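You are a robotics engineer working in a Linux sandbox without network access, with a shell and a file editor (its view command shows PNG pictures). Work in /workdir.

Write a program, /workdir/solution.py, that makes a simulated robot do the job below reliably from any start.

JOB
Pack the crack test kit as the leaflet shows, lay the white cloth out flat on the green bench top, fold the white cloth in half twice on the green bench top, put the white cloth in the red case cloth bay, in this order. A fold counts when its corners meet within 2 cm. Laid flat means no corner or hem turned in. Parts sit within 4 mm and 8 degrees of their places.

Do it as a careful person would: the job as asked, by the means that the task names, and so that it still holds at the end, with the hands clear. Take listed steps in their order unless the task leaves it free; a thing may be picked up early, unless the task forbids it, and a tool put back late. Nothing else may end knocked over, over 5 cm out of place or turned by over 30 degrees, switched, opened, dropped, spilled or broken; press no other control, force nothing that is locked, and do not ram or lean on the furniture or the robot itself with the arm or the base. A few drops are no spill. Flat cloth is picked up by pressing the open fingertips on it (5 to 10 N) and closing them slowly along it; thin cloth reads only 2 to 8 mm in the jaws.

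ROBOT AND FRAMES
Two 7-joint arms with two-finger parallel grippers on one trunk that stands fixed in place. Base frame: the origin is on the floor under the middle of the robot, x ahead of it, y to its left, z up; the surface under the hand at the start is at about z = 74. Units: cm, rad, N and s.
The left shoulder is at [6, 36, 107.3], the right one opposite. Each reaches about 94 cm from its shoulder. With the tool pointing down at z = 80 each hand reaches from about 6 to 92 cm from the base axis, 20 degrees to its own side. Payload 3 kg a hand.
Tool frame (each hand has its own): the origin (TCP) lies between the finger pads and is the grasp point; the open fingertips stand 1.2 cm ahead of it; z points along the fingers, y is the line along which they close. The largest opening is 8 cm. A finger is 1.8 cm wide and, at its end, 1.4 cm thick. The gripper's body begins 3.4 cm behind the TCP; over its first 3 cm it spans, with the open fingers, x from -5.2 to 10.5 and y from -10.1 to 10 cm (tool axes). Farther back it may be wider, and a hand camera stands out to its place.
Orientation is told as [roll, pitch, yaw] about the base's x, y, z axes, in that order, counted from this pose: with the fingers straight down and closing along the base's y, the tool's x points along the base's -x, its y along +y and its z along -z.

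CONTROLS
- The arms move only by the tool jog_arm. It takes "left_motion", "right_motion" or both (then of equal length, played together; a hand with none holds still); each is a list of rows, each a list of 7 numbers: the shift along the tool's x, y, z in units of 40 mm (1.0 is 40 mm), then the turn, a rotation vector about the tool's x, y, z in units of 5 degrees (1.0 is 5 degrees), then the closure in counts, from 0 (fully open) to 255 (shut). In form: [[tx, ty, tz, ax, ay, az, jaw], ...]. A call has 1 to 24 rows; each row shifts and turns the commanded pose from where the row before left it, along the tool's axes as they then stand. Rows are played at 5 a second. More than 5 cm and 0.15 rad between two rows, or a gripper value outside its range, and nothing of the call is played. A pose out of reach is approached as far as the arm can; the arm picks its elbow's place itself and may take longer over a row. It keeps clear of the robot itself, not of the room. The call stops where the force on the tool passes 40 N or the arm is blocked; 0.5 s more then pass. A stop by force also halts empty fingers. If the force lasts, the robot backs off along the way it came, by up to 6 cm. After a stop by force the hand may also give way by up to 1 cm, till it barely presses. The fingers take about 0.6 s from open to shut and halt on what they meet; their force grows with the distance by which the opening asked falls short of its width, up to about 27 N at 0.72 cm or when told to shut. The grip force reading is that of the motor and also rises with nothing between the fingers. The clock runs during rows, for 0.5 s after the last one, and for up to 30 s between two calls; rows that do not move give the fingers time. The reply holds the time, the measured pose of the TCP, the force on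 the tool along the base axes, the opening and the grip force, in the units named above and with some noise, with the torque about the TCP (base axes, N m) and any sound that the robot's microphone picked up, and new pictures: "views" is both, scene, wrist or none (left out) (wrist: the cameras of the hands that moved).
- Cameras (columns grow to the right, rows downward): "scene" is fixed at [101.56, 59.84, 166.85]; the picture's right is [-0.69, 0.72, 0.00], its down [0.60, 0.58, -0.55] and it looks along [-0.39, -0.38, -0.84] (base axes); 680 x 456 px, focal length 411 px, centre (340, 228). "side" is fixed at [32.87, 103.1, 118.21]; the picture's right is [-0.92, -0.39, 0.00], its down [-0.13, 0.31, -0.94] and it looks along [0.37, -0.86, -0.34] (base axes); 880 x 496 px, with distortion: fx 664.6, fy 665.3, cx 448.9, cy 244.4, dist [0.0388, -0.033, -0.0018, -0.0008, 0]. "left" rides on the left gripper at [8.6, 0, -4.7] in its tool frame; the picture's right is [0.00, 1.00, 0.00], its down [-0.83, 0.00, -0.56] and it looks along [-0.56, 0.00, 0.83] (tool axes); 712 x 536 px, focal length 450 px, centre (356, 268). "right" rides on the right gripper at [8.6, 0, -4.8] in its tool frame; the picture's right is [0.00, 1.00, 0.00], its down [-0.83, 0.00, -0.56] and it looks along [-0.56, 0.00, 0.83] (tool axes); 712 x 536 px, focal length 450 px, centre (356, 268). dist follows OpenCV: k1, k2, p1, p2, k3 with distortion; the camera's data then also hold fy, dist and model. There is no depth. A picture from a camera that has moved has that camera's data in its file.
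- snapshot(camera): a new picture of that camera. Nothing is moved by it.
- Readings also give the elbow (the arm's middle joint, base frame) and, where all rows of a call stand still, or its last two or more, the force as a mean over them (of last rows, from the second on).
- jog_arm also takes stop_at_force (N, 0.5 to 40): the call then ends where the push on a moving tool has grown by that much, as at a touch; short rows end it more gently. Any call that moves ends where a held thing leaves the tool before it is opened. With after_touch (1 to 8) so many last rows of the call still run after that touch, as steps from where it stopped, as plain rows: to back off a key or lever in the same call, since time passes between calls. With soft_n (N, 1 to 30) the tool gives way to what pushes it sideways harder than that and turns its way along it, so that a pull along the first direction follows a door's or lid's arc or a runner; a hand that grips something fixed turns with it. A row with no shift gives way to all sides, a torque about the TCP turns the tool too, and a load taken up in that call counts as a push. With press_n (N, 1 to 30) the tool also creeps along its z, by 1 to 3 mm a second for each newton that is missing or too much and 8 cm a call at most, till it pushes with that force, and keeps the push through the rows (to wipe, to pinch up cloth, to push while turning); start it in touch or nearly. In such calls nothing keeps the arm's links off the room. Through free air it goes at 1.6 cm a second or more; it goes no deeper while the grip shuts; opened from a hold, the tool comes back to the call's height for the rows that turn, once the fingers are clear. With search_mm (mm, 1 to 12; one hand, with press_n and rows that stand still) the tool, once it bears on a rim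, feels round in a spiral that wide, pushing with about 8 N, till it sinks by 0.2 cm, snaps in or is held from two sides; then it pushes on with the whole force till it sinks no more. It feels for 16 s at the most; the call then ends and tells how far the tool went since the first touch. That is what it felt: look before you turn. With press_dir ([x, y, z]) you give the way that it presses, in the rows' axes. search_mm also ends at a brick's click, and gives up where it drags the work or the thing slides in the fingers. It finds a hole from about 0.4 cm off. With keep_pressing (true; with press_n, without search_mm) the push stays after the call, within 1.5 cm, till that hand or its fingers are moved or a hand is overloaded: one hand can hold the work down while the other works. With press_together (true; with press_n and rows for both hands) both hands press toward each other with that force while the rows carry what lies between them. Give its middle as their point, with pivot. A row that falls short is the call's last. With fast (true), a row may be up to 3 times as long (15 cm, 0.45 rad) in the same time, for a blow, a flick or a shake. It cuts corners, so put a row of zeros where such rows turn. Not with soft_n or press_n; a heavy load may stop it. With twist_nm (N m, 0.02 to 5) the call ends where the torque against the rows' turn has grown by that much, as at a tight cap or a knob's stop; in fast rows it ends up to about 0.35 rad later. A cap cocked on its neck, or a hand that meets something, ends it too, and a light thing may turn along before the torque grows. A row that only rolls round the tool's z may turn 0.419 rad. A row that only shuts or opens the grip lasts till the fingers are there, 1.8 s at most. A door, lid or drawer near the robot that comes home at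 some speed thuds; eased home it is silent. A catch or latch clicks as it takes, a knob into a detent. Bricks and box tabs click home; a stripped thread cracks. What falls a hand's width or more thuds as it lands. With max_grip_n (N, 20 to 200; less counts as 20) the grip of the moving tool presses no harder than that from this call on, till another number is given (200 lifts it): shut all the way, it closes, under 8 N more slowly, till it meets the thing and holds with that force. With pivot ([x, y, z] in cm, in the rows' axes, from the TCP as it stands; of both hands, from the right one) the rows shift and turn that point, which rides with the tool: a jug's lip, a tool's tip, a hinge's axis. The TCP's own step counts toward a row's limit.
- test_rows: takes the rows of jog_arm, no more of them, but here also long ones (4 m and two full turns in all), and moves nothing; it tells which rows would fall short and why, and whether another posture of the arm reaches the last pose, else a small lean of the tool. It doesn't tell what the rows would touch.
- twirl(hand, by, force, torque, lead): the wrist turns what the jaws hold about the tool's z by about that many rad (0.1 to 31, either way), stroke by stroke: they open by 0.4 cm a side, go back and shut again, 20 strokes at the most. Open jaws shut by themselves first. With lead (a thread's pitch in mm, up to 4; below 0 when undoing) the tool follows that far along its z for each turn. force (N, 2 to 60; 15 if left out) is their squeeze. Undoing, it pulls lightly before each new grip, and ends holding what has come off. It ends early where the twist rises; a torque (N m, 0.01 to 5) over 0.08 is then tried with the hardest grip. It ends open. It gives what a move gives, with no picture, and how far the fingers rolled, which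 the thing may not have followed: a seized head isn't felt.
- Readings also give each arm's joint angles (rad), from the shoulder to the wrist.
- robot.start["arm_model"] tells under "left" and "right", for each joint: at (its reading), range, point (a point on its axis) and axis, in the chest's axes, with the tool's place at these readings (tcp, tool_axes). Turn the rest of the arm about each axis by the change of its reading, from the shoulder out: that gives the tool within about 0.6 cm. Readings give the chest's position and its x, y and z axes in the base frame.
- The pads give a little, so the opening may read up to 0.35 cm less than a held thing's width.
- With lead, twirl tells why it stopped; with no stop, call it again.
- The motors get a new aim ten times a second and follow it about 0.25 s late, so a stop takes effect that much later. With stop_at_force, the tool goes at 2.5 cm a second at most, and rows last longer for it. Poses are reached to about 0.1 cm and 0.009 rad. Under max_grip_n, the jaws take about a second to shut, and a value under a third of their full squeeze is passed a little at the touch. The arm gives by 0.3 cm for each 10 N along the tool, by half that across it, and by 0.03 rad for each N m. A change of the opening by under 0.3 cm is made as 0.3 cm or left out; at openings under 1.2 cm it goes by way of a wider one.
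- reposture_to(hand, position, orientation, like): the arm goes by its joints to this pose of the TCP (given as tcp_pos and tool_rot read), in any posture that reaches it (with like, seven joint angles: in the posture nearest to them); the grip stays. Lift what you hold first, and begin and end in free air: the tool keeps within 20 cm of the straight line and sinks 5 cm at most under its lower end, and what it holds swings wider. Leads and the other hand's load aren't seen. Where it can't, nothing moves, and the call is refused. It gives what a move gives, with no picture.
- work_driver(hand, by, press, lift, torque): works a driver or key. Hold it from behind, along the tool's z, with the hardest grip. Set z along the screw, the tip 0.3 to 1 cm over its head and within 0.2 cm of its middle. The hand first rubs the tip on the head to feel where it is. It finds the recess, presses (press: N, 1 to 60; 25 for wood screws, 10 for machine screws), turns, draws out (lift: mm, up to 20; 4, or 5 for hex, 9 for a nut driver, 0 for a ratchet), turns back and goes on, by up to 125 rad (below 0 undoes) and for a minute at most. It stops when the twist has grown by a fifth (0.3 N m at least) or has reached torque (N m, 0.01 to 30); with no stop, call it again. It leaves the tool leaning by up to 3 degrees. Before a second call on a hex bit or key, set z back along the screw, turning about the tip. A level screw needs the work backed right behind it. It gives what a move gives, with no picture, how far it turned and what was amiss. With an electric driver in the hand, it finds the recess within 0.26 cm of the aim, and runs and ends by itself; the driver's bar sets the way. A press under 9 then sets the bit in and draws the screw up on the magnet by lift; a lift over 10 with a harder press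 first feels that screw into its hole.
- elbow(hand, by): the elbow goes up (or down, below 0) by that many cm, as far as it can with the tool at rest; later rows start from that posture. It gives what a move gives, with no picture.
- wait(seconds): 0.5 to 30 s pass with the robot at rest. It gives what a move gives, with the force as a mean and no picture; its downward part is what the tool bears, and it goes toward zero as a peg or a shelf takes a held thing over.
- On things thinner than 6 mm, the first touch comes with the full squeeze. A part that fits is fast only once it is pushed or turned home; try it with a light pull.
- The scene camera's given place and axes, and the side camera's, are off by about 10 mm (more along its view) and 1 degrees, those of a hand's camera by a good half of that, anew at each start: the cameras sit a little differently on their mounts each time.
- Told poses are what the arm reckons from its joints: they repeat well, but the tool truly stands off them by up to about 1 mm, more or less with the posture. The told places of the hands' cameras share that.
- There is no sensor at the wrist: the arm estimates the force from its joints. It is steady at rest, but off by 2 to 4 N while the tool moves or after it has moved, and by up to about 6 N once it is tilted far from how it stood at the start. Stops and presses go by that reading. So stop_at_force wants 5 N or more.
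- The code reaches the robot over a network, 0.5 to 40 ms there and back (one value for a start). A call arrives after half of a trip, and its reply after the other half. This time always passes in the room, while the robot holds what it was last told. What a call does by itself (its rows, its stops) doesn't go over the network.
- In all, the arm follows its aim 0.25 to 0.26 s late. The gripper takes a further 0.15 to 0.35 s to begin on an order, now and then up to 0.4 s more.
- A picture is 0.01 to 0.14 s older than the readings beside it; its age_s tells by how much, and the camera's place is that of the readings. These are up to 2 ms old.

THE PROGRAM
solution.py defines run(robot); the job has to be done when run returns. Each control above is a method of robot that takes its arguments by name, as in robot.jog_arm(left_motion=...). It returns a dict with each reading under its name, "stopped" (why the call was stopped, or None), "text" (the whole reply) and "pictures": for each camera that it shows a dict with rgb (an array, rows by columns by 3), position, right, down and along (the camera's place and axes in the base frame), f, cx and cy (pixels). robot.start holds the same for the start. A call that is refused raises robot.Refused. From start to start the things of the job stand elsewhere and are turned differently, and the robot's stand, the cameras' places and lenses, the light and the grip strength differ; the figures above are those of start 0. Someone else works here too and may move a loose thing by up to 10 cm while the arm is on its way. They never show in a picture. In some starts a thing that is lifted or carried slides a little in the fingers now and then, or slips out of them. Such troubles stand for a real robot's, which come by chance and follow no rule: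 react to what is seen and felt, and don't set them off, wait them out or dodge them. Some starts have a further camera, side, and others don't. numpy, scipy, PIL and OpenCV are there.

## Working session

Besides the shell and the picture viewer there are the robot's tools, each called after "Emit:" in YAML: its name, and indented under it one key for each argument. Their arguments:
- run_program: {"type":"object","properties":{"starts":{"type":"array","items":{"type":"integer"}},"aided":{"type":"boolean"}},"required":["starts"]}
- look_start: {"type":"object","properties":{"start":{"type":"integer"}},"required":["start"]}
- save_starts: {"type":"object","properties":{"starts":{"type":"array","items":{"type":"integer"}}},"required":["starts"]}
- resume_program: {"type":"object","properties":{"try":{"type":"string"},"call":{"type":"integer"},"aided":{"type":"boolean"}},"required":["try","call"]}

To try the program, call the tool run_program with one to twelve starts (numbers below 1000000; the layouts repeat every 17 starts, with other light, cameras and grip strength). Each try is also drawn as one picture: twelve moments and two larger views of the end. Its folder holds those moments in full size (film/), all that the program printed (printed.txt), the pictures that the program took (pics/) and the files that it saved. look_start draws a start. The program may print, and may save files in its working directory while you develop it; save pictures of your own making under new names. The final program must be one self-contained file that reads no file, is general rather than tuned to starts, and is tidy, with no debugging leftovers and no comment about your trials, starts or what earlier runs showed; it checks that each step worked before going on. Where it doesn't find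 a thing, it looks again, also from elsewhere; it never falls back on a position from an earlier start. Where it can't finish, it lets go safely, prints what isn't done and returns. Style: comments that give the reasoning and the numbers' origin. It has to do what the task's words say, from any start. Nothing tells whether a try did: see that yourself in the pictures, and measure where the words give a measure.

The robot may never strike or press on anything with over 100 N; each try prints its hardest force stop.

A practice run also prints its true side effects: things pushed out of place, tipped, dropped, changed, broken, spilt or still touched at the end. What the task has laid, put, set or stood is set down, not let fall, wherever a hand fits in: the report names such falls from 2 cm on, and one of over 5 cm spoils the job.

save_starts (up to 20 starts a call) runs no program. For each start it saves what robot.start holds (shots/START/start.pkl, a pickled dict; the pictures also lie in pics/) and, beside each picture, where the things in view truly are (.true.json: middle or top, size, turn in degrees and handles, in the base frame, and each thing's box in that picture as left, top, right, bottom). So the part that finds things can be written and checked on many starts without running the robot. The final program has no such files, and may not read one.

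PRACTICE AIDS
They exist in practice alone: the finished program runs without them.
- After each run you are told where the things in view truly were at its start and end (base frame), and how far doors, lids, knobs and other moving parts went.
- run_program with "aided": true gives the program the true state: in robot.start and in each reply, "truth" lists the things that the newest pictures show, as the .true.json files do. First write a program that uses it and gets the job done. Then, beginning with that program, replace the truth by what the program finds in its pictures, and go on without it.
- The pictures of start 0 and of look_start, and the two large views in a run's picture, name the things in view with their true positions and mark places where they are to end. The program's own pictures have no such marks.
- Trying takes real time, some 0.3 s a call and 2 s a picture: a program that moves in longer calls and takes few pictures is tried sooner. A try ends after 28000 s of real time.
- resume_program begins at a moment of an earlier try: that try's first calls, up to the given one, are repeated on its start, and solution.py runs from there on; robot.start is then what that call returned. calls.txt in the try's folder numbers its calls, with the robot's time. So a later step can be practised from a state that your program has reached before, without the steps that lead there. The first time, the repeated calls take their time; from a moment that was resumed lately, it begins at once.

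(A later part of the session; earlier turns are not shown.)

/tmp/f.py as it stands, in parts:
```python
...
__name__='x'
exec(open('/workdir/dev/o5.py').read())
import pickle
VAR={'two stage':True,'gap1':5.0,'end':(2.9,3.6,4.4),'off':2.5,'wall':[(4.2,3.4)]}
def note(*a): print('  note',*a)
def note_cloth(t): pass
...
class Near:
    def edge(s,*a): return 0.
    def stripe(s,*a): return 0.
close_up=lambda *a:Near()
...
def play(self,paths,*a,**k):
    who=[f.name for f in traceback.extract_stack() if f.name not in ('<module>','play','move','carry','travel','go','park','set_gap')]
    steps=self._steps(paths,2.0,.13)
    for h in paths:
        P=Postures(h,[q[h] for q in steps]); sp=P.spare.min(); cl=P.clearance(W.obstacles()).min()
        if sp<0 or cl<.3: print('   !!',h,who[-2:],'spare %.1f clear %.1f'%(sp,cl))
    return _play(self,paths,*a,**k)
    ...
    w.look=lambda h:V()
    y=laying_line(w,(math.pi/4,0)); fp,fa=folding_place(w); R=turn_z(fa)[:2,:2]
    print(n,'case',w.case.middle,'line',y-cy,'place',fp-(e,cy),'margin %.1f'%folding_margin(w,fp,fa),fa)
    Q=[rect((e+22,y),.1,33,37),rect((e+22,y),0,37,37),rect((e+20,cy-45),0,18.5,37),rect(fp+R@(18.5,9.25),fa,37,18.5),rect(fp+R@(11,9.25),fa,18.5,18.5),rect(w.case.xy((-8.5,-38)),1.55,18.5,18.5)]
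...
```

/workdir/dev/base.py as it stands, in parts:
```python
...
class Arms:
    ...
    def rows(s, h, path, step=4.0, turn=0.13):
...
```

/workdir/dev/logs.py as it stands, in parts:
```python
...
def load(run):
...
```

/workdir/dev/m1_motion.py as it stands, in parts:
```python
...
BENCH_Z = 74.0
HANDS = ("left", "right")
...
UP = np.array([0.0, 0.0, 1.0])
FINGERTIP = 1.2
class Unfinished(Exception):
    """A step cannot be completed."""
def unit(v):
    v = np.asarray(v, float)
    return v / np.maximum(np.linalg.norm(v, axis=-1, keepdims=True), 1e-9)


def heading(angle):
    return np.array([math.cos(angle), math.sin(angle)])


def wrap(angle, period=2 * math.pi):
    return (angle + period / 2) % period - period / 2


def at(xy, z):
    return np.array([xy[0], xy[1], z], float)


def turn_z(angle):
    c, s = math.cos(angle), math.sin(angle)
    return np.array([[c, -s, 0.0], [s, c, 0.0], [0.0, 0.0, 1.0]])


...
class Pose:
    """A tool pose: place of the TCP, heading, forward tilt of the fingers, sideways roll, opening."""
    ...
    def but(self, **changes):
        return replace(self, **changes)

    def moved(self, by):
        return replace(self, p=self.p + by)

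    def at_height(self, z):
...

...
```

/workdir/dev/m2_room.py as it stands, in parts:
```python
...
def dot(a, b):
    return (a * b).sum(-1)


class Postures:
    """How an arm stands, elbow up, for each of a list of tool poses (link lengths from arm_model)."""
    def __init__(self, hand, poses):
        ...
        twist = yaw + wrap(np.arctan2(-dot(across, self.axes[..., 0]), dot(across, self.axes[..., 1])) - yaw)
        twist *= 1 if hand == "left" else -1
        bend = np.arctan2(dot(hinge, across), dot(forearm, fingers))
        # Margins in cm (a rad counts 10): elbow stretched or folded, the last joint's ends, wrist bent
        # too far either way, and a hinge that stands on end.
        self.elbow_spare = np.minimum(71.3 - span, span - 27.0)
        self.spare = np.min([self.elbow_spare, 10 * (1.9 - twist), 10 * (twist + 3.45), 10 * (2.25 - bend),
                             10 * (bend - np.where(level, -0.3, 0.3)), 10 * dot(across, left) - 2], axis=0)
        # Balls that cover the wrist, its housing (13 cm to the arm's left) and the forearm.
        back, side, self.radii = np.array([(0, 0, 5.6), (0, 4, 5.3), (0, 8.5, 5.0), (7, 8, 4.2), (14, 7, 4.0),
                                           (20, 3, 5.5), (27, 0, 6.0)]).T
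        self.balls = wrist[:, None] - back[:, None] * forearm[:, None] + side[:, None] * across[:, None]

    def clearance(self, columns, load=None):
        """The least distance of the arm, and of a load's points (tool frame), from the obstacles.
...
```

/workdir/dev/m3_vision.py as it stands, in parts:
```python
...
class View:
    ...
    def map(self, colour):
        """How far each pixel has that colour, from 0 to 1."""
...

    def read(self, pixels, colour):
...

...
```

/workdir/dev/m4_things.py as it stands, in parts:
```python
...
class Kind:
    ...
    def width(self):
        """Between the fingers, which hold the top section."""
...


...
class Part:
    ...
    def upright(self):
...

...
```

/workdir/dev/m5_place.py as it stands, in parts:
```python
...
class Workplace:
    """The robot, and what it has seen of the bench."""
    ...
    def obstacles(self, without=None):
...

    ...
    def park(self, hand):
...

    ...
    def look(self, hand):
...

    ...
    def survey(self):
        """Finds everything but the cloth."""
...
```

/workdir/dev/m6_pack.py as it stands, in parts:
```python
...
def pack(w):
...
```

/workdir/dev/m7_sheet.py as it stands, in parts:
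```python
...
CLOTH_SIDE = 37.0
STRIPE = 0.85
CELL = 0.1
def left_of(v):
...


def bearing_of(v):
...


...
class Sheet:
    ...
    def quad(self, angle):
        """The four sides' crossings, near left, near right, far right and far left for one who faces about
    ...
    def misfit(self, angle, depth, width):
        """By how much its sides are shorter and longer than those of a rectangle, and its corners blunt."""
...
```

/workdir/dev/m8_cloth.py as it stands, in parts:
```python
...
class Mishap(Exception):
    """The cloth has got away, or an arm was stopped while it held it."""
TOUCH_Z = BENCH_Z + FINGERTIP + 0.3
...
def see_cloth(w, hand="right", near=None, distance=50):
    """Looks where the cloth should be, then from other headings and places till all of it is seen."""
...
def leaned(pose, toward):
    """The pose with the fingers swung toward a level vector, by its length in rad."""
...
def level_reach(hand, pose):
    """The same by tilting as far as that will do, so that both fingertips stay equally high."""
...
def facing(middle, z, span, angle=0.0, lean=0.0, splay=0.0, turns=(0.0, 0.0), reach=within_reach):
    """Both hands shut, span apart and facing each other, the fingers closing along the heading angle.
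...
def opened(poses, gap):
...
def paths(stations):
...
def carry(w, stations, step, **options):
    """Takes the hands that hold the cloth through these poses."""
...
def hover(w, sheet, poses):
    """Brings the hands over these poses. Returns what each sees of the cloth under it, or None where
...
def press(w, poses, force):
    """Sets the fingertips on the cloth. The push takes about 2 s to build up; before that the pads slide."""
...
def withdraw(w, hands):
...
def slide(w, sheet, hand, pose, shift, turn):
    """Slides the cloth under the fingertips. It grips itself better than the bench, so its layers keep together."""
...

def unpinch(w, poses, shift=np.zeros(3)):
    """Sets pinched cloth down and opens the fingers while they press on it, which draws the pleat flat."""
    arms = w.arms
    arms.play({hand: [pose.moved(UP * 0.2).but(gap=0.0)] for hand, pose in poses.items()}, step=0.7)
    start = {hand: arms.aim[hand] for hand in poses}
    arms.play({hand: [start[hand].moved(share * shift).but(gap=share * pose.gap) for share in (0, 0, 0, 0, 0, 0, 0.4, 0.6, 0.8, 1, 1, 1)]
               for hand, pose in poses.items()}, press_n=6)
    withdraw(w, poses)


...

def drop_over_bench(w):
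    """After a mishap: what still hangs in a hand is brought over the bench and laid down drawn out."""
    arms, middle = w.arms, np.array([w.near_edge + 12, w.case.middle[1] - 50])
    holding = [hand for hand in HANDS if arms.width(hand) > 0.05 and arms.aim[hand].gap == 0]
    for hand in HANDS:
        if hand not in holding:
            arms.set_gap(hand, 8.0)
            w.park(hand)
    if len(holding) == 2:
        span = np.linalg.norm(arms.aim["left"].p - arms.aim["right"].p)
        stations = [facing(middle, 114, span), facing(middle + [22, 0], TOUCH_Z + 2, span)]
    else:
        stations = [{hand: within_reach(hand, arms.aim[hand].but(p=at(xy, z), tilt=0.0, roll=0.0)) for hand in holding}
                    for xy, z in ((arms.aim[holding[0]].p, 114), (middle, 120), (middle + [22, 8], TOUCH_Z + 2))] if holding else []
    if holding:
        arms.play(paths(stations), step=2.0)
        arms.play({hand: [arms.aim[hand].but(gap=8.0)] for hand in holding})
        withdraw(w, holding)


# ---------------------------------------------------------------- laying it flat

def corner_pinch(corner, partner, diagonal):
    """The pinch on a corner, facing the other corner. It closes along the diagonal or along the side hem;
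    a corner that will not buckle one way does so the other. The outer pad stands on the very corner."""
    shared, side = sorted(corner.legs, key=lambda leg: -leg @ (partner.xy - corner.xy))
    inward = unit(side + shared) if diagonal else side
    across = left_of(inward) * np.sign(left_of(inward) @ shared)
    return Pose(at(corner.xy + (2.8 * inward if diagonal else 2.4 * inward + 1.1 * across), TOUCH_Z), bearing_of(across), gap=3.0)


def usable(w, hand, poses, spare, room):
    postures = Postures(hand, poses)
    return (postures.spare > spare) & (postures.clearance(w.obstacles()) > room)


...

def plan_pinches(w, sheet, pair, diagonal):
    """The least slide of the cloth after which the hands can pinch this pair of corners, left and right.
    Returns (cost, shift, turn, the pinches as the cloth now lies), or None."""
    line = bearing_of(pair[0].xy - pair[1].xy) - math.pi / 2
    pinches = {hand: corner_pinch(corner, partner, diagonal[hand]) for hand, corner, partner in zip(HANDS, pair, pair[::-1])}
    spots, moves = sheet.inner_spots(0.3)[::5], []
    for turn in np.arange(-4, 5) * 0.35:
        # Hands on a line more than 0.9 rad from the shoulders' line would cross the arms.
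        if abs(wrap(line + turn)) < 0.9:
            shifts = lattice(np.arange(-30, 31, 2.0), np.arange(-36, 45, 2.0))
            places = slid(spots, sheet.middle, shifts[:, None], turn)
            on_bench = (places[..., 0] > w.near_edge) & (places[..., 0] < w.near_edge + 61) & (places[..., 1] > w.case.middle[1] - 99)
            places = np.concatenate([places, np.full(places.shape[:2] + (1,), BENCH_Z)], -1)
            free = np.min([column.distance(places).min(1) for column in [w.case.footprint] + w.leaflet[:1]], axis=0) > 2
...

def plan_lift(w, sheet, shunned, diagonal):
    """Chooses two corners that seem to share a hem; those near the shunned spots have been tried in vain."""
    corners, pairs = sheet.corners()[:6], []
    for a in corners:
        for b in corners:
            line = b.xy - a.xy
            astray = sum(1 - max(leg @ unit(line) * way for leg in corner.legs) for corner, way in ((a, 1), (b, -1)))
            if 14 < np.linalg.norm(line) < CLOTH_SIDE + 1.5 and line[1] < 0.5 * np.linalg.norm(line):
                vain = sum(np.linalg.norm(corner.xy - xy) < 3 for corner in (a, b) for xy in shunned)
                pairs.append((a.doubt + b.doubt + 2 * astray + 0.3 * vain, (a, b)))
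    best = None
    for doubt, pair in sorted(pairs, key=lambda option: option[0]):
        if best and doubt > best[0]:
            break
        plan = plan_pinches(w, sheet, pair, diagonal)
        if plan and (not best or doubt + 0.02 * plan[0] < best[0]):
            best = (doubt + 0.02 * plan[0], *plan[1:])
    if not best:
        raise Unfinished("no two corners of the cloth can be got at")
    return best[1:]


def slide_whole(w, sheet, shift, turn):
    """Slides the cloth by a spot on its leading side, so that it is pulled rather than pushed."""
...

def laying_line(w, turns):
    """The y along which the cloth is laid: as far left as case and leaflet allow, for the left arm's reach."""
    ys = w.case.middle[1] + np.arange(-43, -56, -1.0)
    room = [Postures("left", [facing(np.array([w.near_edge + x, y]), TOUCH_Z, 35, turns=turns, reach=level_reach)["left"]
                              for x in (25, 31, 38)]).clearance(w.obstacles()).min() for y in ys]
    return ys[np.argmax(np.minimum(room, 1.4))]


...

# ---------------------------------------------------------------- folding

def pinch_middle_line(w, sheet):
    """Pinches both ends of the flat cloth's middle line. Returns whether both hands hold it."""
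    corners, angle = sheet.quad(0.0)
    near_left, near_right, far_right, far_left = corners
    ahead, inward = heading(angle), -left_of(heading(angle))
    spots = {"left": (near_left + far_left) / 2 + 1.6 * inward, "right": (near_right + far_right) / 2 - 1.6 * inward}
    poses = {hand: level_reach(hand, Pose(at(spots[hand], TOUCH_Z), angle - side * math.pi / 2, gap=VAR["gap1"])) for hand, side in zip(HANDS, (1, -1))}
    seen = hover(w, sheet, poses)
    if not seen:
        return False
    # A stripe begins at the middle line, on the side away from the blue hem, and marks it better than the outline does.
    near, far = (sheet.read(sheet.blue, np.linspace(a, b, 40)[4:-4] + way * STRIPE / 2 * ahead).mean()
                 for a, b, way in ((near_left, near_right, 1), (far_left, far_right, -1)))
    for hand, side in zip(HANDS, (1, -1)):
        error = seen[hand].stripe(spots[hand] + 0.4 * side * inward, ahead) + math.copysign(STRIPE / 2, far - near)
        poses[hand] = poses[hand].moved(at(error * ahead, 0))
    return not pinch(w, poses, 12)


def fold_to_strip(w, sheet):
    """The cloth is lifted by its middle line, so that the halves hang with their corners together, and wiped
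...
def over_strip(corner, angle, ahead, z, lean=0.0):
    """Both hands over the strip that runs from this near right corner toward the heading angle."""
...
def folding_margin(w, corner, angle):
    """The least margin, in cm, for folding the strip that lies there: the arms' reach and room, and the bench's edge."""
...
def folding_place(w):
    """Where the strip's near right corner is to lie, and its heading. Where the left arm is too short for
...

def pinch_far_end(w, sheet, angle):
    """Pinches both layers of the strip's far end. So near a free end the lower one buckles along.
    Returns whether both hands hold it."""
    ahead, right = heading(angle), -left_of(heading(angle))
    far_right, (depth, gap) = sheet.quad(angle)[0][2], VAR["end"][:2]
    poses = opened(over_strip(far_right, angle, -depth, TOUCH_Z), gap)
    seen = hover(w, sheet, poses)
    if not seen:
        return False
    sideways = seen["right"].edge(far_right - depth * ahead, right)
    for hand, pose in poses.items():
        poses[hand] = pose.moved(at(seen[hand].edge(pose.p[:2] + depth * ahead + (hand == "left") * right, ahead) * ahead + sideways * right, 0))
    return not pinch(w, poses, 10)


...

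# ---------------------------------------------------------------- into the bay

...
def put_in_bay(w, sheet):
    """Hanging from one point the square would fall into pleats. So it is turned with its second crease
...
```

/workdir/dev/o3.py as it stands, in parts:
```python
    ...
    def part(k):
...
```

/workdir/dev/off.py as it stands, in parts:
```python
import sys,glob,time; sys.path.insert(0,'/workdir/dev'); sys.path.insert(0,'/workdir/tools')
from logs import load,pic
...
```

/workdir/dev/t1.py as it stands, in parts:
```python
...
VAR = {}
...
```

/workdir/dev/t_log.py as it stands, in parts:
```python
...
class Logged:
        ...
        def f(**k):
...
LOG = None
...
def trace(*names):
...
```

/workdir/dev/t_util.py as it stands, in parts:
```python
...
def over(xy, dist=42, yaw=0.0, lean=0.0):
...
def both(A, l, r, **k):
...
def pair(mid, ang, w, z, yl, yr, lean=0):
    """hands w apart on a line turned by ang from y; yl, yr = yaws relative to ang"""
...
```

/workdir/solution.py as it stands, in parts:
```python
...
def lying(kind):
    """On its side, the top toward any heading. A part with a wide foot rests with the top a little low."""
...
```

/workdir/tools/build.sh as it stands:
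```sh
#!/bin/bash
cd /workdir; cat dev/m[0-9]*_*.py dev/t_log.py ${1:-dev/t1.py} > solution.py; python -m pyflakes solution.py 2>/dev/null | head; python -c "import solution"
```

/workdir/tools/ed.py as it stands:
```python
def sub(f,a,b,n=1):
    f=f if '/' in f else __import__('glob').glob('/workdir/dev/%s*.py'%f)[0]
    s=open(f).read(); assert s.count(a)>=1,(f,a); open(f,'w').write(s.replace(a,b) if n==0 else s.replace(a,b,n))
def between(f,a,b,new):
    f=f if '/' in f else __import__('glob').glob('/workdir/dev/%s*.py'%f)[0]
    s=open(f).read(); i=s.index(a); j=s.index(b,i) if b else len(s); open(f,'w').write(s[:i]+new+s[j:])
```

```bash
cd /workdir
cat > /tmp/e.py <<'E'
import sys; sys.path.insert(0,'/workdir/tools')
from ed import *
between('m8','def unpinch(','def drop_over_bench','''def unpinch(w, poses, shifts=None):
    """Sets pinched cloth down and opens the fingers while they press on it, which draws the pleat flat."""
    arms, shifts = w.arms, shifts or dict.fromkeys(poses, np.zeros(3))
    arms.play({hand: [pose.moved(UP * 0.2).but(gap=0.0)] for hand, pose in poses.items()}, step=0.7)
    start = {hand: arms.aim[hand] for hand in poses}
    # The fingers follow their order about 0.4 s later than the arm, so the shift is held back by two rows.
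    opening = [0] * 6 + [0.4, 0.6, 0.8] + [1] * 7
    arms.play({hand: [start[hand].moved(way * shifts[hand]).but(gap=share * pose.gap) for share, way in zip(opening, np.clip(np.arange(-6, 10) / 7, 0, 1))]
               for hand, pose in poses.items()}, step=9.0, press_n=6)
    withdraw(w, poses)


def pinch(w, poses, force):
    """Pinches up the cloth, with one hand or both. Returns the hands that missed it; if any did, it is left lying."""
    arms = w.arms
    if not press(w, poses, force):
        withdraw(w, poses)
        return list(poses)
    for _ in range(3):
        # A pleat that buckles between the pads reads as a thing that left them, which ends the call.
        gaps = list(np.arange(max(arms.aim[hand].gap for hand in poses) - 0.5, 1.7, -1.0)) + [0.0, 0.0]
        stopped = arms.play({hand: [arms.aim[hand].but(gap=min(gap, arms.aim[hand].gap)) for gap in gaps] for hand in poses}, press_n=force)
        if not stopped or "40 N" in stopped:
            break
        for hand in poses:
            arms.aim[hand] = arms.aim[hand].but(gap=arms.width(hand))
    arms.play({hand: [arms.aim[hand].at_height(TOUCH_Z + 2.3).but(gap=0.0)] for hand in poses}, step=1.0)
    missed = [hand for hand in poses if arms.width(hand) < 0.08]
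    if missed:
        unpinch(w, poses)
    return missed


''')
between('m8','def corner_pinch(','def usable(','''def corner_pinch(corner, partner, diagonal, gap):
    """The pinch on a corner, facing the other corner. It closes along the diagonal or along the side hem;
    a corner that will not buckle one way does so the other. The outer pad stands on the very corner."""
    shared, side = sorted(corner.legs, key=lambda leg: -leg @ (partner.xy - corner.xy))
    inward = unit(side + shared) if diagonal else side
    across = left_of(inward) * np.sign(left_of(inward) @ shared)
    depth = (1.3 if diagonal else 0.9) + gap / 2 + 0.4 * (gap - NARROW)
    return Pose(at(corner.xy + depth * inward + (0 if diagonal else 1.1) * across, TOUCH_Z), bearing_of(across), gap=gap)


''')
sub('m8','''# ---------------------------------------------------------------- laying it flat

''','''# ---------------------------------------------------------------- laying it flat

# Rumpled cloth buckles between fingers 3 cm apart, which fit on a narrow strip; flat cloth needs 5 cm.
NARROW, WIDE = 3.0, 5.0


''')
sub('m8','def plan_pinches(w, sheet, pair, diagonal):','def plan_pinches(w, sheet, pair, styles):')
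sub('m8','''    pinches = {hand: corner_pinch(corner, partner, diagonal[hand]) for hand, corner, partner in zip(HANDS, pair, pair[::-1])}
''','''    if abs(wrap(line)) > 2.0:
        # More than one slide can turn: the cloth gets a quarter turn where there is room for it.
        return 10 + 30 * abs(wrap(line)), np.array([w.near_edge + 27, w.case.middle[1] - 50]) - sheet.middle, -math.copysign(1.5, wrap(line)), None
    pinches = {hand: corner_pinch(corner, partner, *styles[hand]) for hand, corner, partner in zip(HANDS, pair, pair[::-1])}
''')
sub('m8','''def plan_lift(w, sheet, shunned, diagonal):
    """Chooses two corners that seem to share a hem; those near the shunned spots have been tried in vain."""''','''def plan_lift(w, sheet, shunned, styles):
    """Chooses two corners that seem to share a hem; those near the shunned spots have been tried in vain.
    They are to lie on the cloth's far side: taken from the near side, their tips would end turned over."""''')
sub('m8','''line[1] < 0.5 * np.linalg.norm(line):''','''(a.xy - sheet.middle) @ left_of(line) > 0:''')
sub('m8','plan = plan_pinches(w, sheet, pair, diagonal)','plan = plan_pinches(w, sheet, pair, styles)')
between('m8','def laying_line(','# ---------------------------------------------------------------- folding','''def laying_place(w, turns):
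    """Where the middle of the held hem is to land. It lies as far left as case and leaflet allow, for the left
    arm's reach, and 34 cm from the bench's edge, or as near to that as the arms reach with fingers almost upright."""
    for x in np.arange(34, 24, -1.5):
        options = []
        for y in w.case.middle[1] + np.arange(-43, -56, -1.0):
            stations = paths([facing(np.array([w.near_edge + ahead, y]), TOUCH_Z, 35, turns=turns, reach=level_reach) for ahead in (22, x - 3, x + 4)])
            room = min(Postures("left", stations["left"]).clearance(w.obstacles()).min(), 1.4)
            options.append((room, y, max(poses[-1].tilt for poses in stations.values())))
        _, y, tilt = max(options)
        if tilt < 0.26:
            break
    return x, y


def spread(w, styles):
    """Hangs the cloth by the two corners in front of the bench, draws the hem taut, and wipes the cloth
    over the bench's edge. A hem that touched down on the top first would stay tucked under."""
    turns = [side * styles[hand][0] * math.pi / 4 for hand, side in zip(HANDS, (1, -1))]
    arms, edge, (end, y) = w.arms, w.near_edge, laying_place(w, turns)
    left, right = (arms.aim[hand].p[:2] for hand in HANDS)
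    apart = np.linalg.norm(left - right)
    # What is left of the hem between the hands: a diagonal pinch takes up more of it than one along the side hem.
    taut = CLOTH_SIDE - sum(1.4 + 0.71 * (1.4 * gap - 1.2) if diagonal else 1.1 for diagonal, gap in styles.values())
    span = np.clip(apart, taut - 3.3, taut - 0.3)

    def held(x, z, span, **options):
        return facing(np.array([edge + x, y]), z, span, turns=turns, **options)

    half_way = ((left + right) / 2 + [edge + 14, y]) / 2
    carry(w, [facing(half_way, 100, (span + apart) / 2, (bearing_of(left - right) - math.pi / 2) / 3, turns=turns),
              held(14, 114, span), held(-3.2, 114, span)], 3.0)
    for _ in range(2):
        if span < taut:
            carry(w, [held(-3.2, 114, taut + 3.2)], 0.4, stop_at_force=6)
            span = arms.aim["left"].p[1] - arms.aim["right"].p[1]
    span -= 0.7
    note("span", span, taut, end)
    outward, down = dict(zip(HANDS, map(heading, turns))), held(end, TOUCH_Z, span, reach=lambda hand, pose: pose)

    def landing(out, height, lean):
        return {hand: level_reach(hand, leaned(pose.moved(at(out * outward[hand], height)), lean * outward[hand])) for hand, pose in down.items()}

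    # The tips that stick out under the fingers roll under if they touch while still moving on. So they are
    # swung outward and touch down going backward; the slack is then drawn out under the opening fingers.
    shorter = max(gap for _, gap in styles.values()) - NARROW
    carry(w, [held(x, z - shorter, span) for x, z in ((-3.2, 114), (-3.2, 105), (11.5, 103), (0.72 * end, 75.2 + 0.44 * end))]
          + [landing(0.3, 3.6, 0.45)], 2.0)
    carry(w, [landing(-1.6, 0.9, 0.45), landing(-1.4, 0.5, 0.0)], 0.8)
    unpinch(w, {hand: pose.but(gap=styles[hand][1] + 0.6) for hand, pose in landing(-1.4, 0, 0).items()},
            {hand: at((styles[hand][1] / 2 + 3) * outward[hand], 0) for hand in HANDS})
    return np.array([edge + end - 13, y])


def is_flat(sheet):
    """The hems are a little wavy and the corners round; a tip that is turned in blunts its corner by 1.3 cm or more."""
    short, _, blunt = sheet.misfit(0.0, CLOTH_SIDE, CLOTH_SIDE)
    return sheet.area > 0.965 * CLOTH_SIDE ** 2 and short < 1.2 and blunt < 1.05


def overhangs(w, sheet):
    return (sheet.outline[:, 0] < w.near_edge + 0.9).sum() * CELL > 4


def lay_flat(w):
    """Returns the cloth as seen lying flat."""
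    near, shunned, styles = None, [], {"left": (True, NARROW), "right": (False, NARROW)}
    for _ in range(16):
        sheet = see_cloth(w, near=near)
        note_cloth("seen")
        if overhangs(w, sheet) and sheet.area > 0.6 * CLOTH_SIDE ** 2:
            shift, turn = np.array([max(w.near_edge + CLOTH_SIDE + 3 - sheet.outline[:, 0].max(), 3.0), 0.0]), 0.0
        elif is_flat(sheet):
            return sheet
        else:
            shift, turn, pinches = plan_lift(w, sheet, shunned, styles)
        near = sheet.middle + shift
        if turn or shift.any():
            slide_whole(w, sheet, shift, turn)
            continue
        pinches = {hand: pose.but(yaw=wrap(pose.yaw + side * math.pi / 2) - side * math.pi / 2) for (hand, pose), side in zip(pinches.items(), (1, -1))}
        if hover(w, sheet, pinches):
            missed = pinch(w, pinches, 12 if any(gap == WIDE for _, gap in styles.values()) else 7)
            for hand in missed:
                diagonal, gap = styles[hand]
                shunned.append(pinches[hand].p[:2])
                styles[hand] = (diagonal != (gap == WIDE), WIDE)
            if not missed:
                near, shunned, styles = spread(w, styles), [], dict.fromkeys(HANDS, (True, WIDE))
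    raise Unfinished("the cloth does not lie flat")


''')
sub('m8','gap=VAR["gap1"]','gap=WIDE')
between('m8','    # A stripe begins at the middle line','    return not pinch(w, poses, 12)','''    # A stripe marks the middle line better than the outline does. Its middle is half way along a blue hem,
    # and 0.6 cm past half way along a plain one, counted from that hem's blue end.
    blue = [sheet.read(sheet.blue, np.linspace(a, b, 40)[4:-4] + STRIPE / 2 * left_of(unit(b - a))).mean() for a, b in zip(corners, np.roll(corners, -1, 0))]
    for hand, side in zip(HANDS, (1, -1)):
        plain = side * (blue[3] - blue[1]) < 0
        error = seen[hand].stripe(spots[hand] + 0.4 * side * inward, ahead) + math.copysign(0.6 * plain, blue[2] - blue[0])
        poses[hand] = poses[hand].moved(at(error * ahead, 0))
''')
E
python /tmp/e.py; grep -n "VAR" dev/m8_cloth.py
```

```text
450:    far_right, (depth, gap) = sheet.quad(angle)[0][2], VAR["end"][:2]
488:    corner, landing = corner + 0.3 * left, VAR["end"][2]
511:    arms, case, off = w.arms, w.case, VAR["off"]
515:    for gap, inside in VAR["wall"] * 2:
```

```bash
cd /workdir; cat > /tmp/e.py <<'E'
import sys; sys.path.insert(0,'/workdir/tools')
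from ed import *
sub('m8','1.4 + 0.71 * (1.4 * gap - 1.2) if diagonal','gap + 0.55 if diagonal')
sub('m8','''    # The fingers follow their order about 0.4 s later than the arm, so the shift is held back by two rows.
''','')
between('m8','def pinch_far_end(','# ---------------------------------------------------------------- into the bay','''def pinch_end(w, sheet, angle, way, outer, inner, force):
    """Pinches both layers of the strip's far (way 1) or near (-1) end, the pads so far from that end.
    Returns whether both hands hold it."""
    out, right, depth = way * heading(angle), -left_of(heading(angle)), (inner + outer) / 2
    corner = sheet.quad(angle)[0][2 if way > 0 else 1]
    poses = opened(over_strip(corner, angle, -way * depth, TOUCH_Z), inner - outer - 1.4)
    seen = hover(w, sheet, poses)
    if not seen:
        return False
    sideways = seen["right"].edge(corner - depth * out, right)
    for hand, pose in poses.items():
        poses[hand] = pose.moved(at(seen[hand].edge(pose.p[:2] + depth * out + (hand == "left") * right, out) * out + sideways * right, 0))
    note_cloth("before")
    return not pinch(w, poses, force) and both_layers(w, poses, way)


def see_near_end(w, corner, angle):
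    """The near right corner and the heading of the strip that lies under the hands, as their cameras see it."""
    ahead, left = heading(angle), left_of(heading(angle))
    seen = {hand: close_up(w, w.look(hand), corner + across * left) for hand, across in zip(HANDS, (14, 2))}
    ends = {hand: -seen[hand].edge(corner + across * left, -ahead) for hand, across in zip(HANDS, (14, 2))}
    corner = corner + ends["right"] * ahead
    corner = corner - seen["right"].edge(corner + 1.5 * ahead, -left) * left
    note("near end", corner, angle, ends); note_cloth("near end")
    return corner, angle + np.clip((ends["right"] - ends["left"]) / 12, -0.05, 0.05)


def fold_to_square(w, sheet):
    """The strip is turned to point away from the robot, and its far end is brought over to the near one.
    Returns the square as seen, the second crease on the far side and the first on the left."""
    arms, (place, wanted), angle = w.arms, folding_place(w), -math.pi / 2
    plans = iter(VAR["end"])
    for _ in range(7):
        corners, angle = sheet.quad(angle)
        middle = corners.mean(0)
        if abs(angle - wanted) > 0.12 or np.linalg.norm(corners[1] - place) > 3 or folding_margin(w, corners[1], angle) < min(0.3, folding_margin(w, place, wanted) - 0.7):
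            goal = place + turn_z(wanted)[:2, :2] @ (CLOTH_SIDE / 2, np.linalg.norm(corners[0] + corners[3] - corners[1] - corners[2]) / 4)
            slide(w, sheet, "right", Pose(at(middle, TOUCH_Z), angle + math.pi / 2), goal - middle, wanted - angle)
            middle, angle = goal, wanted
        else:
            way, outer, inner, force = plan = next(plans)
            note("plan", plan)
            if pinch_end(w, sheet, angle, *plan):
                break
        sheet = see_cloth(w, near=middle, distance=44)
    else:
        raise Mishap("the second fold was not pinched")
    gap = inner - outer - 1.4
    if way < 0:
        length, y = CLOTH_SIDE - inner, w.case.middle[1] - 51
        edge, low = np.array([w.near_edge, y]), BENCH_Z + FINGERTIP
        carry(w, [over_strip(corners[1], angle, 8, low + 14)] + [over_strip(edge, 0.0, x, low + z) for x, z in ((-3.2, length + 2.5), (-3.2, length - 3.5))], 2.2)
        peek(w, "hanging")
        carry(w, [over_strip(edge, 0.0, x, low + z) for x, z in ((10, length - 5), (20, 14), (length - 1.5, 7.5))], 1.8)
        peek(w, "laid")
        corner = edge + (3.5, 0)
        carry(w, [over_strip(corner, 0.0, x, low + z) for x, z in ((19, 9), (inner + 4, 7.5))], 1.5)
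        corner, angle = see_near_end(w, corner, 0.0)
        corner = corner + 0.3 * left_of(heading(angle))
        if outer > 0:
            carry(w, [over_strip(corner, angle, inner - 0.7 + back, z, lean) for back, z, lean in ((-1.0, 79.4, -0.45), (0.2, 77.2, -0.45))], 0.8)
            peek(w, "landed")
            carry(w, [over_strip(corner, angle, inner - 0.7, 76.4)], 0.8)
            unpinch(w, opened(over_strip(corner, angle, inner - 0.7, TOUCH_Z + 0.3), gap + 0.6), dict.fromkeys(HANDS, at(-(gap / 2 + 0.3) * heading(angle), 0)))
        else:
            carry(w, [over_strip(corner, angle, inner - 0.7 + back, z, -0.5) for back, z in ((1.5, 80.5), (1.2, 78.6))], 0.8)
            peek(w, "landed")
            arms.play(paths([opened(over_strip(corner, angle, inner + 0.5, 78.6, -0.5), opening) for opening in (1.5, 3.0, 5.0)]))
            peek(w, "opened")
            arms.play(paths([opened(over_strip(corner, angle, inner - 1, 78.0, -0.2), 8.0)]), step=0.8)
            peek(w, "wide")
            withdraw(w, HANDS)
    else:
        # Pinching and lifting draw the strip on, so the near end is looked for anew from above it.
        corner = corners[1] + (gap / 2 + 0.5) * heading(angle)
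        carry(w, [over_strip(corner, angle, ahead, z) for ahead, z in ((33.4 - inner, 83), (22, 86), (15, 85), (8.5, 82))], 1.8)
        corner, angle = see_near_end(w, corner, angle)
        # The upper corners are laid 0.3 cm inward, since the way into the bay draws the top layer outward.
        corner, landing = corner + 0.3 * left_of(heading(angle)), inner - 1
        carry(w, [over_strip(corner, angle, landing + back, z, 0.5) for back, z in ((4, 80.5), (2.4, 78.5), (0, 77.7))], 1.3)
        peek(w, "landed")
        # The pinched end stays turned back, but springs up as the fingers part. They get behind it and comb
        # it over, 0.6 cm above the layers; the left hand passes higher, over the bulge of the first crease.
        arms.play({hand: [arms.aim[hand].but(gap=2.6)] * 2 for hand in HANDS})
        peek(w, "opened")
        comb = [opened(over_strip(corner, angle, landing + back, z, lean), 8.0) for back, z, lean in ((0.4, 78, 0.25), (0.4, 76.7, 0), (-10, 76.7, 0))]
        for poses in comb[1:]:
            poses["left"] = poses["left"].moved(UP * 0.8)
        arms.play(paths(comb), step=0.8)
        withdraw(w, HANDS)
    peek(w, "released")
    return see_cloth(w, near=corner + CLOTH_SIDE / 4 * (heading(angle) + left_of(heading(angle))), distance=36)


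''')
sub('m8','''    for gap, inside in VAR["wall"] * 2:''','''    for gap, inside in [(4.2, 3.4)] * 4:''')
sub('m8','''    carry(w, [landing(-1.6, 0.9, 0.45), landing(-1.4, 0.5, 0.0)], 0.8)
''','''    peek(w, "over", HANDS)
    carry(w, [landing(-1.6, 0.9, 0.45), landing(-1.4, 0.5, 0.0)], 0.8)
    peek(w, "down", HANDS)
''')
E
python /tmp/e.py
cat > dev/t1.py <<'E'

trace('calibrate', 'search_part', 'plan_transfer', 'find_in_fingers+', 'take', 'lower_into', 'transfer', 'is_there', 'find_again', 'Case.fitted', 'plan_lift', 'pinch', 'is_flat', 'Sheet.misfit', 'laying_place', 'slide+',
      'pinch_middle_line', 'pinch_end', 'folding_place', 'Sheet.edge', 'Sheet.stripe', 'turn_brush+')
VAR = {}
def note(*a): LOG.note(*a)
def corners_now():
    t = LOG.T.get('white cloth') or {}; return t, np.array(t.get('own_corners', np.zeros((4, 3))))
def cl(tag, line=True):
    t, c = corners_now()
    d = lambda i, j: np.linalg.norm(c[i, :2] - c[j, :2])
    m = {'flat': t.get('lies_open'), 'seen': t.get('lies_open'), 'strip': '%.1f/%.1f' % (d(0, 3), d(1, 2))}.get(tag, '%.1f' % max(d(i, j) for i in range(4) for j in range(4)))
    LOG.note('CLOTH', tag, m, c.tolist(), t.get('lies_open'), t.get('top_z'))
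    if line: LOG.line += ' %s %s' % (tag, m)
def note_cloth(tag): cl(tag, False)
def peek(w, tag, hands=('right',)):
    for h in hands: LOG.snapshot(camera=h)
    cl(tag, False)
def both_layers(w, poses, way):
    peek(w, 'pinched', HANDS); t, c = corners_now(); p = w.arms.aim['right'].p
    two = c[np.argsort(np.linalg.norm(c[:, :2] - p[:2], axis=1))[:2]]
    ok = two[:, 2].min() > 75.0 or (two[:, 2].min() > 74.4 and np.linalg.norm(two[0] - two[1]) < 1.8)
    LOG.note('LAYERS', ok, two - p, w.arms.width('left'), w.arms.width('right')); LOG.line += ' %s%s' % ('fn'[way < 0], '+' if ok else '-')
    if not ok: unpinch(w, poses)
    return ok
def choose(robot):
    import random
    r = random.Random(int(robot.start['pictures']['left']['rgb'].astype(np.int64).sum()))
    wide, wall = (-1, 1.6, 9.2, 20), (-1, -1.0, 7.4, 20)
    VAR.update({'end': r.choice([[(1, -1.0, 5.6, 20), (1, -1.0, 6.6, 20), wall, wide, wide], [(1, -1.0, 5.6, 20), wall, wide, wide], [wall, wide, wide], [wide] * 3, [wide] * 3]), 'off': r.choice([0.5, 2.5])})
    LOG.note('VAR', VAR); LOG.line = '%d %.1f ' % (len(VAR['end']) + (VAR['end'][0] == wall) * 10, VAR['off'])
@logged
def run(robot):
    LOG.cap = 680; choose(robot)
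    w = Workplace(robot); w.survey(); LOG.note('mounts', w.cameras['left'].mount, w.cameras['right'].mount)
    pack(w); LOG.line += 'packed %d' % LOG.t
    try:
        s = lay_flat(w); cl('flat')
        s = fold_to_strip(w, s); cl('strip'); s.misfit(0, 18.5, 37)
        s = fold_to_square(w, s); cl('square'); s.misfit(0, 18.5, 18.5)
        s = put_in_bay(w, s); cl('bay'); s.misfit(1.57, 18.5, 18.5)
    except Mishap as m:
        LOG.note('MISHAP', m); LOG.line += ' MISHAP'; drop_over_bench(w)
    for h in HANDS: w.park(h)
E
python - <<'E'
s=open('/tmp/f.py').read()
s=s.replace("VAR={'two stage':True,'gap1':5.0,'end':(2.9,3.6,4.4),'off':2.5,'wall':[(4.2,3.4)]}","VAR={'end':[eval(sys.argv[2])],'off':2.5}\ndef peek(*a): pass\ndef both_layers(*a): return True")
s=s.replace("y=laying_line(w,(math.pi/4,0));","lx,y=laying_place(w,(math.pi/4,0));").replace("'line',y-cy,","'line',lx,y-cy,").replace("def note(*a): print('  note',*a)","def note(*a): pass")
open('/tmp/f.py','w').write(s)
E
python /tmp/f.py "(0,1,2,3,5,8,10,11,14,15,16)" "(-1,1.6,9.2,20)" 2>&1 | tail -70
```

```text
   !! right ['fold_to_square'] spare -0.8 clear 2.2
   !! right ['fold_to_square', 'unpinch'] spare -0.8 clear 4.4
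   !! right ['fold_to_square', 'unpinch'] spare -1.1 clear 4.4
   !! right ['unpinch', 'withdraw'] spare -0.9 clear 6.4
  rows 767.0
2 case [55.5 30. ] line 34.0 -46.0 place [ 10.5 -58. ] margin 3.0 0.25
   !! left ['spread', 'unpinch'] spare 7.1 clear -0.0
   !! right ['fold_to_square'] spare -0.9 clear 2.2
   !! right ['fold_to_square', 'unpinch'] spare -0.9 clear 4.4
   !! right ['fold_to_square', 'unpinch'] spare -1.2 clear 4.4
   !! right ['unpinch', 'withdraw'] spare -1.0 clear 6.4
   !! left ['see_cloth', 'look_at'] spare -0.1 clear 13.2
  rows 752.0
3 case [50.5 20. ] line 34.0 -43.0 place [ 13. -67.] margin 2.2 0.5
   !! right ['lay_flat', 'spread'] spare -0.0 clear 1.0
   !! right ['fold_to_square'] spare -1.0 clear 2.2
   !! right ['fold_to_square', 'unpinch'] spare -1.0 clear 4.4
   !! right ['fold_to_square', 'unpinch'] spare -2.3 clear 4.4
   !! right ['unpinch', 'withdraw'] spare -3.4 clear 6.4
   !! left ['see_cloth', 'look_at'] spare -1.0 clear 12.5
   !! right ['see_cloth', 'look_at'] spare -3.4 clear 16.4
   !! right ['see_cloth', 'look_at'] spare -1.6 clear 17.4
  rows 774.0
5 case [55.5 35. ] line 34.0 -50.0 place [  6. -53.] margin 2.5 0.0
   !! left ['spread', 'unpinch'] spare 7.5 clear 0.3
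   !! left ['pinch', 'press'] spare -0.5 clear 6.3
   !! right ['pinch', 'press'] spare -0.8 clear 6.3
   !! left ['pinch', 'press'] spare -0.7 clear 4.5
   !! right ['pinch', 'press'] spare -1.0 clear 4.5
   !! left ['pinch', 'press'] spare -0.7 clear 4.5
   !! right ['pinch', 'press'] spare -1.0 clear 4.5
   !! left ['pinch_end', 'pinch'] spare -0.7 clear 4.5
   !! right ['pinch_end', 'pinch'] spare -1.0 clear 4.5
   !! left ['pinch_end', 'pinch'] spare -0.5 clear 6.2
   !! right ['pinch_end', 'pinch'] spare -0.8 clear 6.2
   !! left ['fold_to_square'] spare -0.1 clear 8.1
   !! right ['fold_to_square'] spare -0.5 clear 8.1
   !! left ['fold_to_square'] spare -0.7 clear 2.2
   !! right ['fold_to_square'] spare -0.9 clear 2.2
   !! left ['fold_to_square', 'unpinch'] spare -0.8 clear 4.4
   !! right ['fold_to_square', 'unpinch'] spare -1.0 clear 4.4
   !! left ['fold_to_square', 'unpinch'] spare -1.1 clear 4.4
   !! right ['fold_to_square', 'unpinch'] spare -1.3 clear 4.4
   !! left ['unpinch', 'withdraw'] spare -0.9 clear 6.4
   !! right ['unpinch', 'withdraw'] spare -1.1 clear 6.4
   !! left ['see_cloth', 'look_at'] spare -0.4 clear 13.3
  rows 742.0
8 case [65.5 35. ] line 31.0 -52.0 place [ 11. -63.] margin 1.1 0.5
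slide (array([-4.,  2.]), np.float64(0.0))
slide (array([3.8, 0. ]), 0.0)
slide (array([-4.,  0.]), np.float64(0.0))
slide (array([4., 0.]), 0.0)
slide (array([-4.,  0.]), np.float64(0.0))
slide (array([4., 0.]), 0.0)
slide (array([-4.,  0.]), np.float64(0.0))
slide (array([4., 0.]), 0.0)
slide (array([-4.,  0.]), np.float64(0.0))
slide (array([4., 0.]), 0.0)
slide (array([-4.,  0.]), np.float64(0.0))
slide (array([4., 0.]), 0.0)
slide (array([-4.,  0.]), np.float64(0.0))
slide (array([4., 0.]), 0.0)
slide (array([-4.,  0.]), np.float64(0.0))
slide (array([4., 0.]), 0.0)
Traceback (most recent call last):
  File "/tmp/f.py", line 59, in <module>
    s=lay_flat(w); s=fold_to_strip(w,s); s=fold_to_square(w,s); put_in_bay(w,s); print('  rows',w.robot.n); drop_over_bench(w)
  File "/workdir/dev/m8_cloth.py", line 366, in lay_flat
    raise Unfinished("the cloth does not lie flat")
x.Unfinished: the cloth does not lie flat
```

```bash
cd /workdir; cat > /tmp/e.py <<'E'
import sys; sys.path.insert(0,'/workdir/tools')
from ed import *
sub('m8','''    near, shunned, styles = None, [], {"left": (True, NARROW), "right": (False, NARROW)}
''','''    near, shunned, styles, just_spread = None, [], {"left": (True, NARROW), "right": (False, NARROW)}, False
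''')
sub('m8','''        if overhangs(w, sheet) and sheet.area > 0.6 * CLOTH_SIDE ** 2:
''','''        if overhangs(w, sheet) and just_spread:
''')
sub('m8','''            shift, turn, pinches = plan_lift(w, sheet, shunned, styles)
''','''            (shift, turn, pinches), just_spread = plan_lift(w, sheet, shunned, styles), False
''')
sub('m8','''near, shunned, styles = spread(w, styles), [], dict.fromkeys(HANDS, (True, WIDE))''','''near, shunned, styles, just_spread = spread(w, styles), [], dict.fromkeys(HANDS, (True, WIDE)), True''')
E
python /tmp/e.py; cat > /tmp/g.py <<'E'
__name__='x'
exec(open('/workdir/dev/o5.py').read())
src=open('/workdir/dev/m2_room.py').read().replace("        # Balls that cover","        self.dbg=(span,twist,bend,level,dot(across,left))\n        # Balls that cover"); exec(src)
for c in ((40.2,-18),(30,-31),(36,-21)):
  for h,q in over_strip(np.array(c),0.,5,TOUCH_Z).items():
    P=Postures(h,[q]); print(c,h,q.p,q.yaw,q.tilt,P.spare,[np.round(x,2) for x in P.dbg])
E
python /tmp/g.py; python /tmp/f.py "(8,10,11,14,15,16,0)" "(-1,1.6,9.2,20)" 2>&1 | grep -v "spare -[01]\.. clear [1-9]" | tail -50
```

```text
8 case [65.5 35. ] line 31.0 -52.0 place [ 11. -63.] margin 1.1 0.5
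slide (array([-4.,  2.]), np.float64(0.0))
  rows 763.0
10 case [50.5 25. ] line 34.0 -43.0 place [ 14.5 -56. ] margin 2.5 0.25
   !! right ['fold_to_square', 'unpinch'] spare -3.5 clear 4.4
   !! right ['unpinch', 'withdraw'] spare -2.5 clear 6.4
   !! right ['see_cloth', 'look_at'] spare -2.5 clear 16.4
  rows 756.0
11 case [60.5 20. ] line 31.0 -47.0 place [ 11. -61.] margin 1.7 0.5
slide (array([-4.,  2.]), np.float64(0.0))
  rows 774.0
14 case [45.5 35. ] line 34.0 -43.0 place [ 16. -49.] margin 2.6 0.0
   !! right ['fold_to_square'] spare -6.8 clear 2.2
   !! right ['fold_to_square', 'unpinch'] spare -7.2 clear 4.4
   !! right ['fold_to_square', 'unpinch'] spare -9.2 clear 4.4
   !! right ['unpinch', 'withdraw'] spare -7.4 clear 6.4
   !! left ['see_cloth', 'look_at'] spare -4.6 clear 13.0
   !! right ['see_cloth', 'look_at'] spare -3.3 clear 16.4
   !! right ['see_cloth', 'look_at'] spare -2.2 clear 17.4
  rows 737.0
15 case [55.5 40. ] line 34.0 -52.0 place [  6. -55.] margin 2.1 0.0
   !! left ['spread', 'unpinch'] spare 8.0 clear -0.1
  rows 738.0
16 case [60.5 30. ] line 34.0 -43.0 place [  2. -49.] margin 1.8 0.0
  rows 744.0
0 case [60.5 35. ] line 34.0 -52.0 place [  2. -49.] margin 2.0 0.0
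   !! left ['spread', 'unpinch'] spare 2.2 clear -0.1
  rows 745.0Traceback (most recent call last):
    return bound(*args, **kwds)
numpy._core._exceptions._UFuncOutputCastingError: Cannot cast ufunc 'multiply' output from dtype('float64') to dtype('bool') with casting rule 'same_kind'

During handling of the above exception, another exception occurred:

Traceback (most recent call last):
  File "/tmp/g.py", line 6, in <module>
    P=Postures(h,[q]); print(c,h,q.p,q.yaw,q.tilt,P.spare,[np.round(x,2) for x in P.dbg])
                                                           ~~~~~~~~^^^^^
numpy._core._exceptions._UFuncOutputCastingError: Cannot cast ufunc 'multiply' output from dtype('float64') to dtype('bool') with casting rule 'same_kind'
```

```bash
cd /workdir; sed -i 's/np.round(x,2) for x in P.dbg/np.round(x*1.,2) for x in P.dbg/' /tmp/g.py; python /tmp/g.py; python tools/cc.py 054_53 208 216 r; python - <<'E'
import pickle,numpy as np
L=pickle.load(open('/workdir/runs/054_start53/log.pkl','rb'))
for i in range(206,217):
    e=L[i][2]
    if 'right_joint angles' in e: print(i,e['right_joint angles'],e['left_joint angles'])
print([j['range'] for j in L[0][2]['arm_model']['right']['joints']] if 'joints' in L[0][2]['arm_model']['right'] else L[0][2]['arm_model']['right'].keys())
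E
```

```text
(40.2, -18) left [45.2 -1.2 75.5] -1.5707963267948966 0.2000000000000004 [-0.84] [array([44.54]), array([-1.68]), array([0.22]), array([0.]), array([0.69])]
(40.2, -18) right [ 45.2 -16.3  75.5] 1.5707963267948966 0.20000000000000018 [-1.09] [array([37.57]), array([-2.14]), array([0.19]), array([0.]), array([0.44])]
(30, -31) left [ 35.  -14.2  75.5] -1.5707963267948966 0.20000000000000062 [4.66] [array([47.59]), array([-0.55]), array([0.17]), array([1.]), array([0.99])]
(30, -31) right [ 35.  -29.3  75.5] 1.5707963267948966 0.2500000000000002 [-4.14] [array([27.8]), array([-3.]), array([0.24]), array([0.]), array([-0.21])]
(36, -21) left [41.  -4.2 75.5] -1.5707963267948966 0.2000000000000004 [4.13] [array([43.48]), array([-0.76]), array([0.11]), array([1.]), array([0.99])]
(36, -21) right [ 41.  -19.3  75.5] 1.5707963267948966 0.20000000000000018 [-1.52] [array([33.37]), array([-2.54]), array([0.17]), array([0.]), array([0.05])]
208 17 t410 R(53.0 -23.9 81.9) r0.00 w0.24 F1 A(44.7 -25.8 74.1)B(53.3 -25.1 80.4)C(58.8 -14.4 75.2)D(45.7 -26.7 74.1)
209 snap left
210 snap right
211 9 t413 R(49.4 -24.3 77.6) r-0.51 w0.24 F1 A(44.8 -26.1 74.1)B(50.4 -25.3 76.3)C(57.4 -15.9 74.6)D(45.8 -26.9 74.1)
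212 2 t415 R(49.4 -24.3 77.6) r-0.51 w2.64 F1 A(44.8 -26.1 74.1)B(50.2 -25.0 77.0)C(57.4 -16.1 74.6)D(45.8 -26.9 74.1)
213 19 t419 R(39.6 -26.7 76.6) r-0.00 w8.01 F1 A(44.8 -26.1 74.1)B(46.6 -25.8 76.1)C(56.5 -17.0 74.5)D(45.8 -26.9 74.1)
214 3 t420 R(39.6 -26.7 87.8) r0.00 w8.01 F0 A(44.8 -26.1 74.1)B(46.6 -25.8 76.1)C(56.5 -17.0 74.5)D(45.8 -26.9 74.1)
215 19 t425 R(39.6 -26.7 87.8) r0.00 w8.01 F1 A(44.8 -26.1 74.1)B(46.6 -25.8 76.1)C(56.5 -17.0 74.5)D(45.8 -26.9 74.1)
216 16 t428 R(57.0 -15.8 101.3) r0.00 w8.01 F1 A(44.8 -26.1 74.1)B(46.6 -25.8 76.1)C(56.5 -17.0 74.5)D(45.8 -26.9 74.1)
206 [-0.061, 1.098, 0.384, 1.257, -0.187, 0.846, -1.539] [0.202, 1.25, 0.503, 1.044, -0.429, 0.819, -0.728]
207 [-0.072, 1.052, 0.393, 1.283, -0.182, 0.866, -1.536] [0.19, 1.204, 0.51, 1.082, -0.424, 0.829, -0.723]
208 [-0.403, 0.377, 0.581, 2.44, -0.007, 0.396, -1.637] [0.234, 0.656, 0.531, 2.018, -0.475, 0.421, -0.29]
211 [-0.384, 0.599, 0.496, 2.714, -0.098, -0.546, -1.789] [0.99, 0.635, -0.182, 2.047, -1.379, 0.237, 0.806]
212 [-0.384, 0.599, 0.496, 2.714, -0.098, -0.546, -1.789] [0.99, 0.635, -0.182, 2.047, -1.379, 0.237, 0.806]
213 [-0.476, 0.354, 0.607, 2.826, 0.04, 0.045, -1.751] [0.503, 0.623, 0.403, 2.211, -0.677, 0.215, 0.134]
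214 [-0.731, -0.304, 1.054, 2.826, 0.845, 0.639, -2.241] [0.264, 0.389, 0.696, 2.29, -0.438, 0.396, -0.044]
215 [-0.733, -0.3, 1.054, 2.822, 0.841, 0.639, -2.238] [-0.613, -0.686, 0.105, 2.628, 0.073, 1.199, -0.557]
216 [-1.93, -0.834, 1.892, 1.564, 0.724, 1.927, -0.147] [-0.611, -0.688, 0.105, 2.628, 0.073, 1.199, -0.557]
dict_keys(['at', 'range', 'point', 'axis', 'slides', 'tcp', 'tool_axes'])
```

```bash
cd /workdir; cat > /tmp/e.py <<'E'
import sys; sys.path.insert(0,'/workdir/tools')
from ed import *
sub('m8','''        carry(w, [over_strip(edge, 0.0, x, low + z) for x, z in ((10, length - 5), (20, 14), (length - 1.5, 7.5))], 1.8)
        peek(w, "laid")
        corner = edge + (3.5, 0)
''','''        corner = np.array([max(w.near_edge + 3.5, 40.0), y])
        carry(w, [over_strip(edge, 0.0, x, low + z) for x, z in ((10, length - 5), (20, 14))] + [over_strip(corner, 0.0, length - 5, low + 7.5)], 1.8)
        peek(w, "laid")
''')
E
python /tmp/e.py; python /tmp/f.py "(14,3,11)" "(-1,-1.0,7.4,20)" 2>&1 | grep -v "spare -[01]\.. clear [1-9]" | tail; python /tmp/f.py "(2,)" "(1,-1.0,5.6,20)" 2>&1 | grep -v "spare -[01]\.. clear [1-9]" | tail; bash tools/build.sh; python -c "import ast;ast.parse(open('solution.py').read())"; python -m pyflakes solution.py 2>/dev/null | head
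```

```text
14 case [45.5 35. ] line 34.0 -43.0 place [ 16. -49.] margin 2.6 0.0
   !! right ['see_cloth', 'look_at'] spare -2.2 clear 17.4
  rows 729.0
3 case [50.5 20. ] line 34.0 -43.0 place [ 13. -67.] margin 2.2 0.5
  rows 764.0
11 case [60.5 20. ] line 31.0 -47.0 place [ 11. -61.] margin 1.7 0.5
slide (array([-4.,  2.]), np.float64(0.0))
  rows 759.0
2 case [55.5 30. ] line 34.0 -46.0 place [ 10.5 -58. ] margin 3.0 0.25
   !! left ['spread', 'unpinch'] spare 7.1 clear -0.0
   !! right ['fold_to_square'] spare -9.9 clear 1.4
   !! right ['fold_to_square'] spare -9.9 clear 1.4
   !! right ['fold_to_square'] spare -8.2 clear 2.4
  rows 714.0
```

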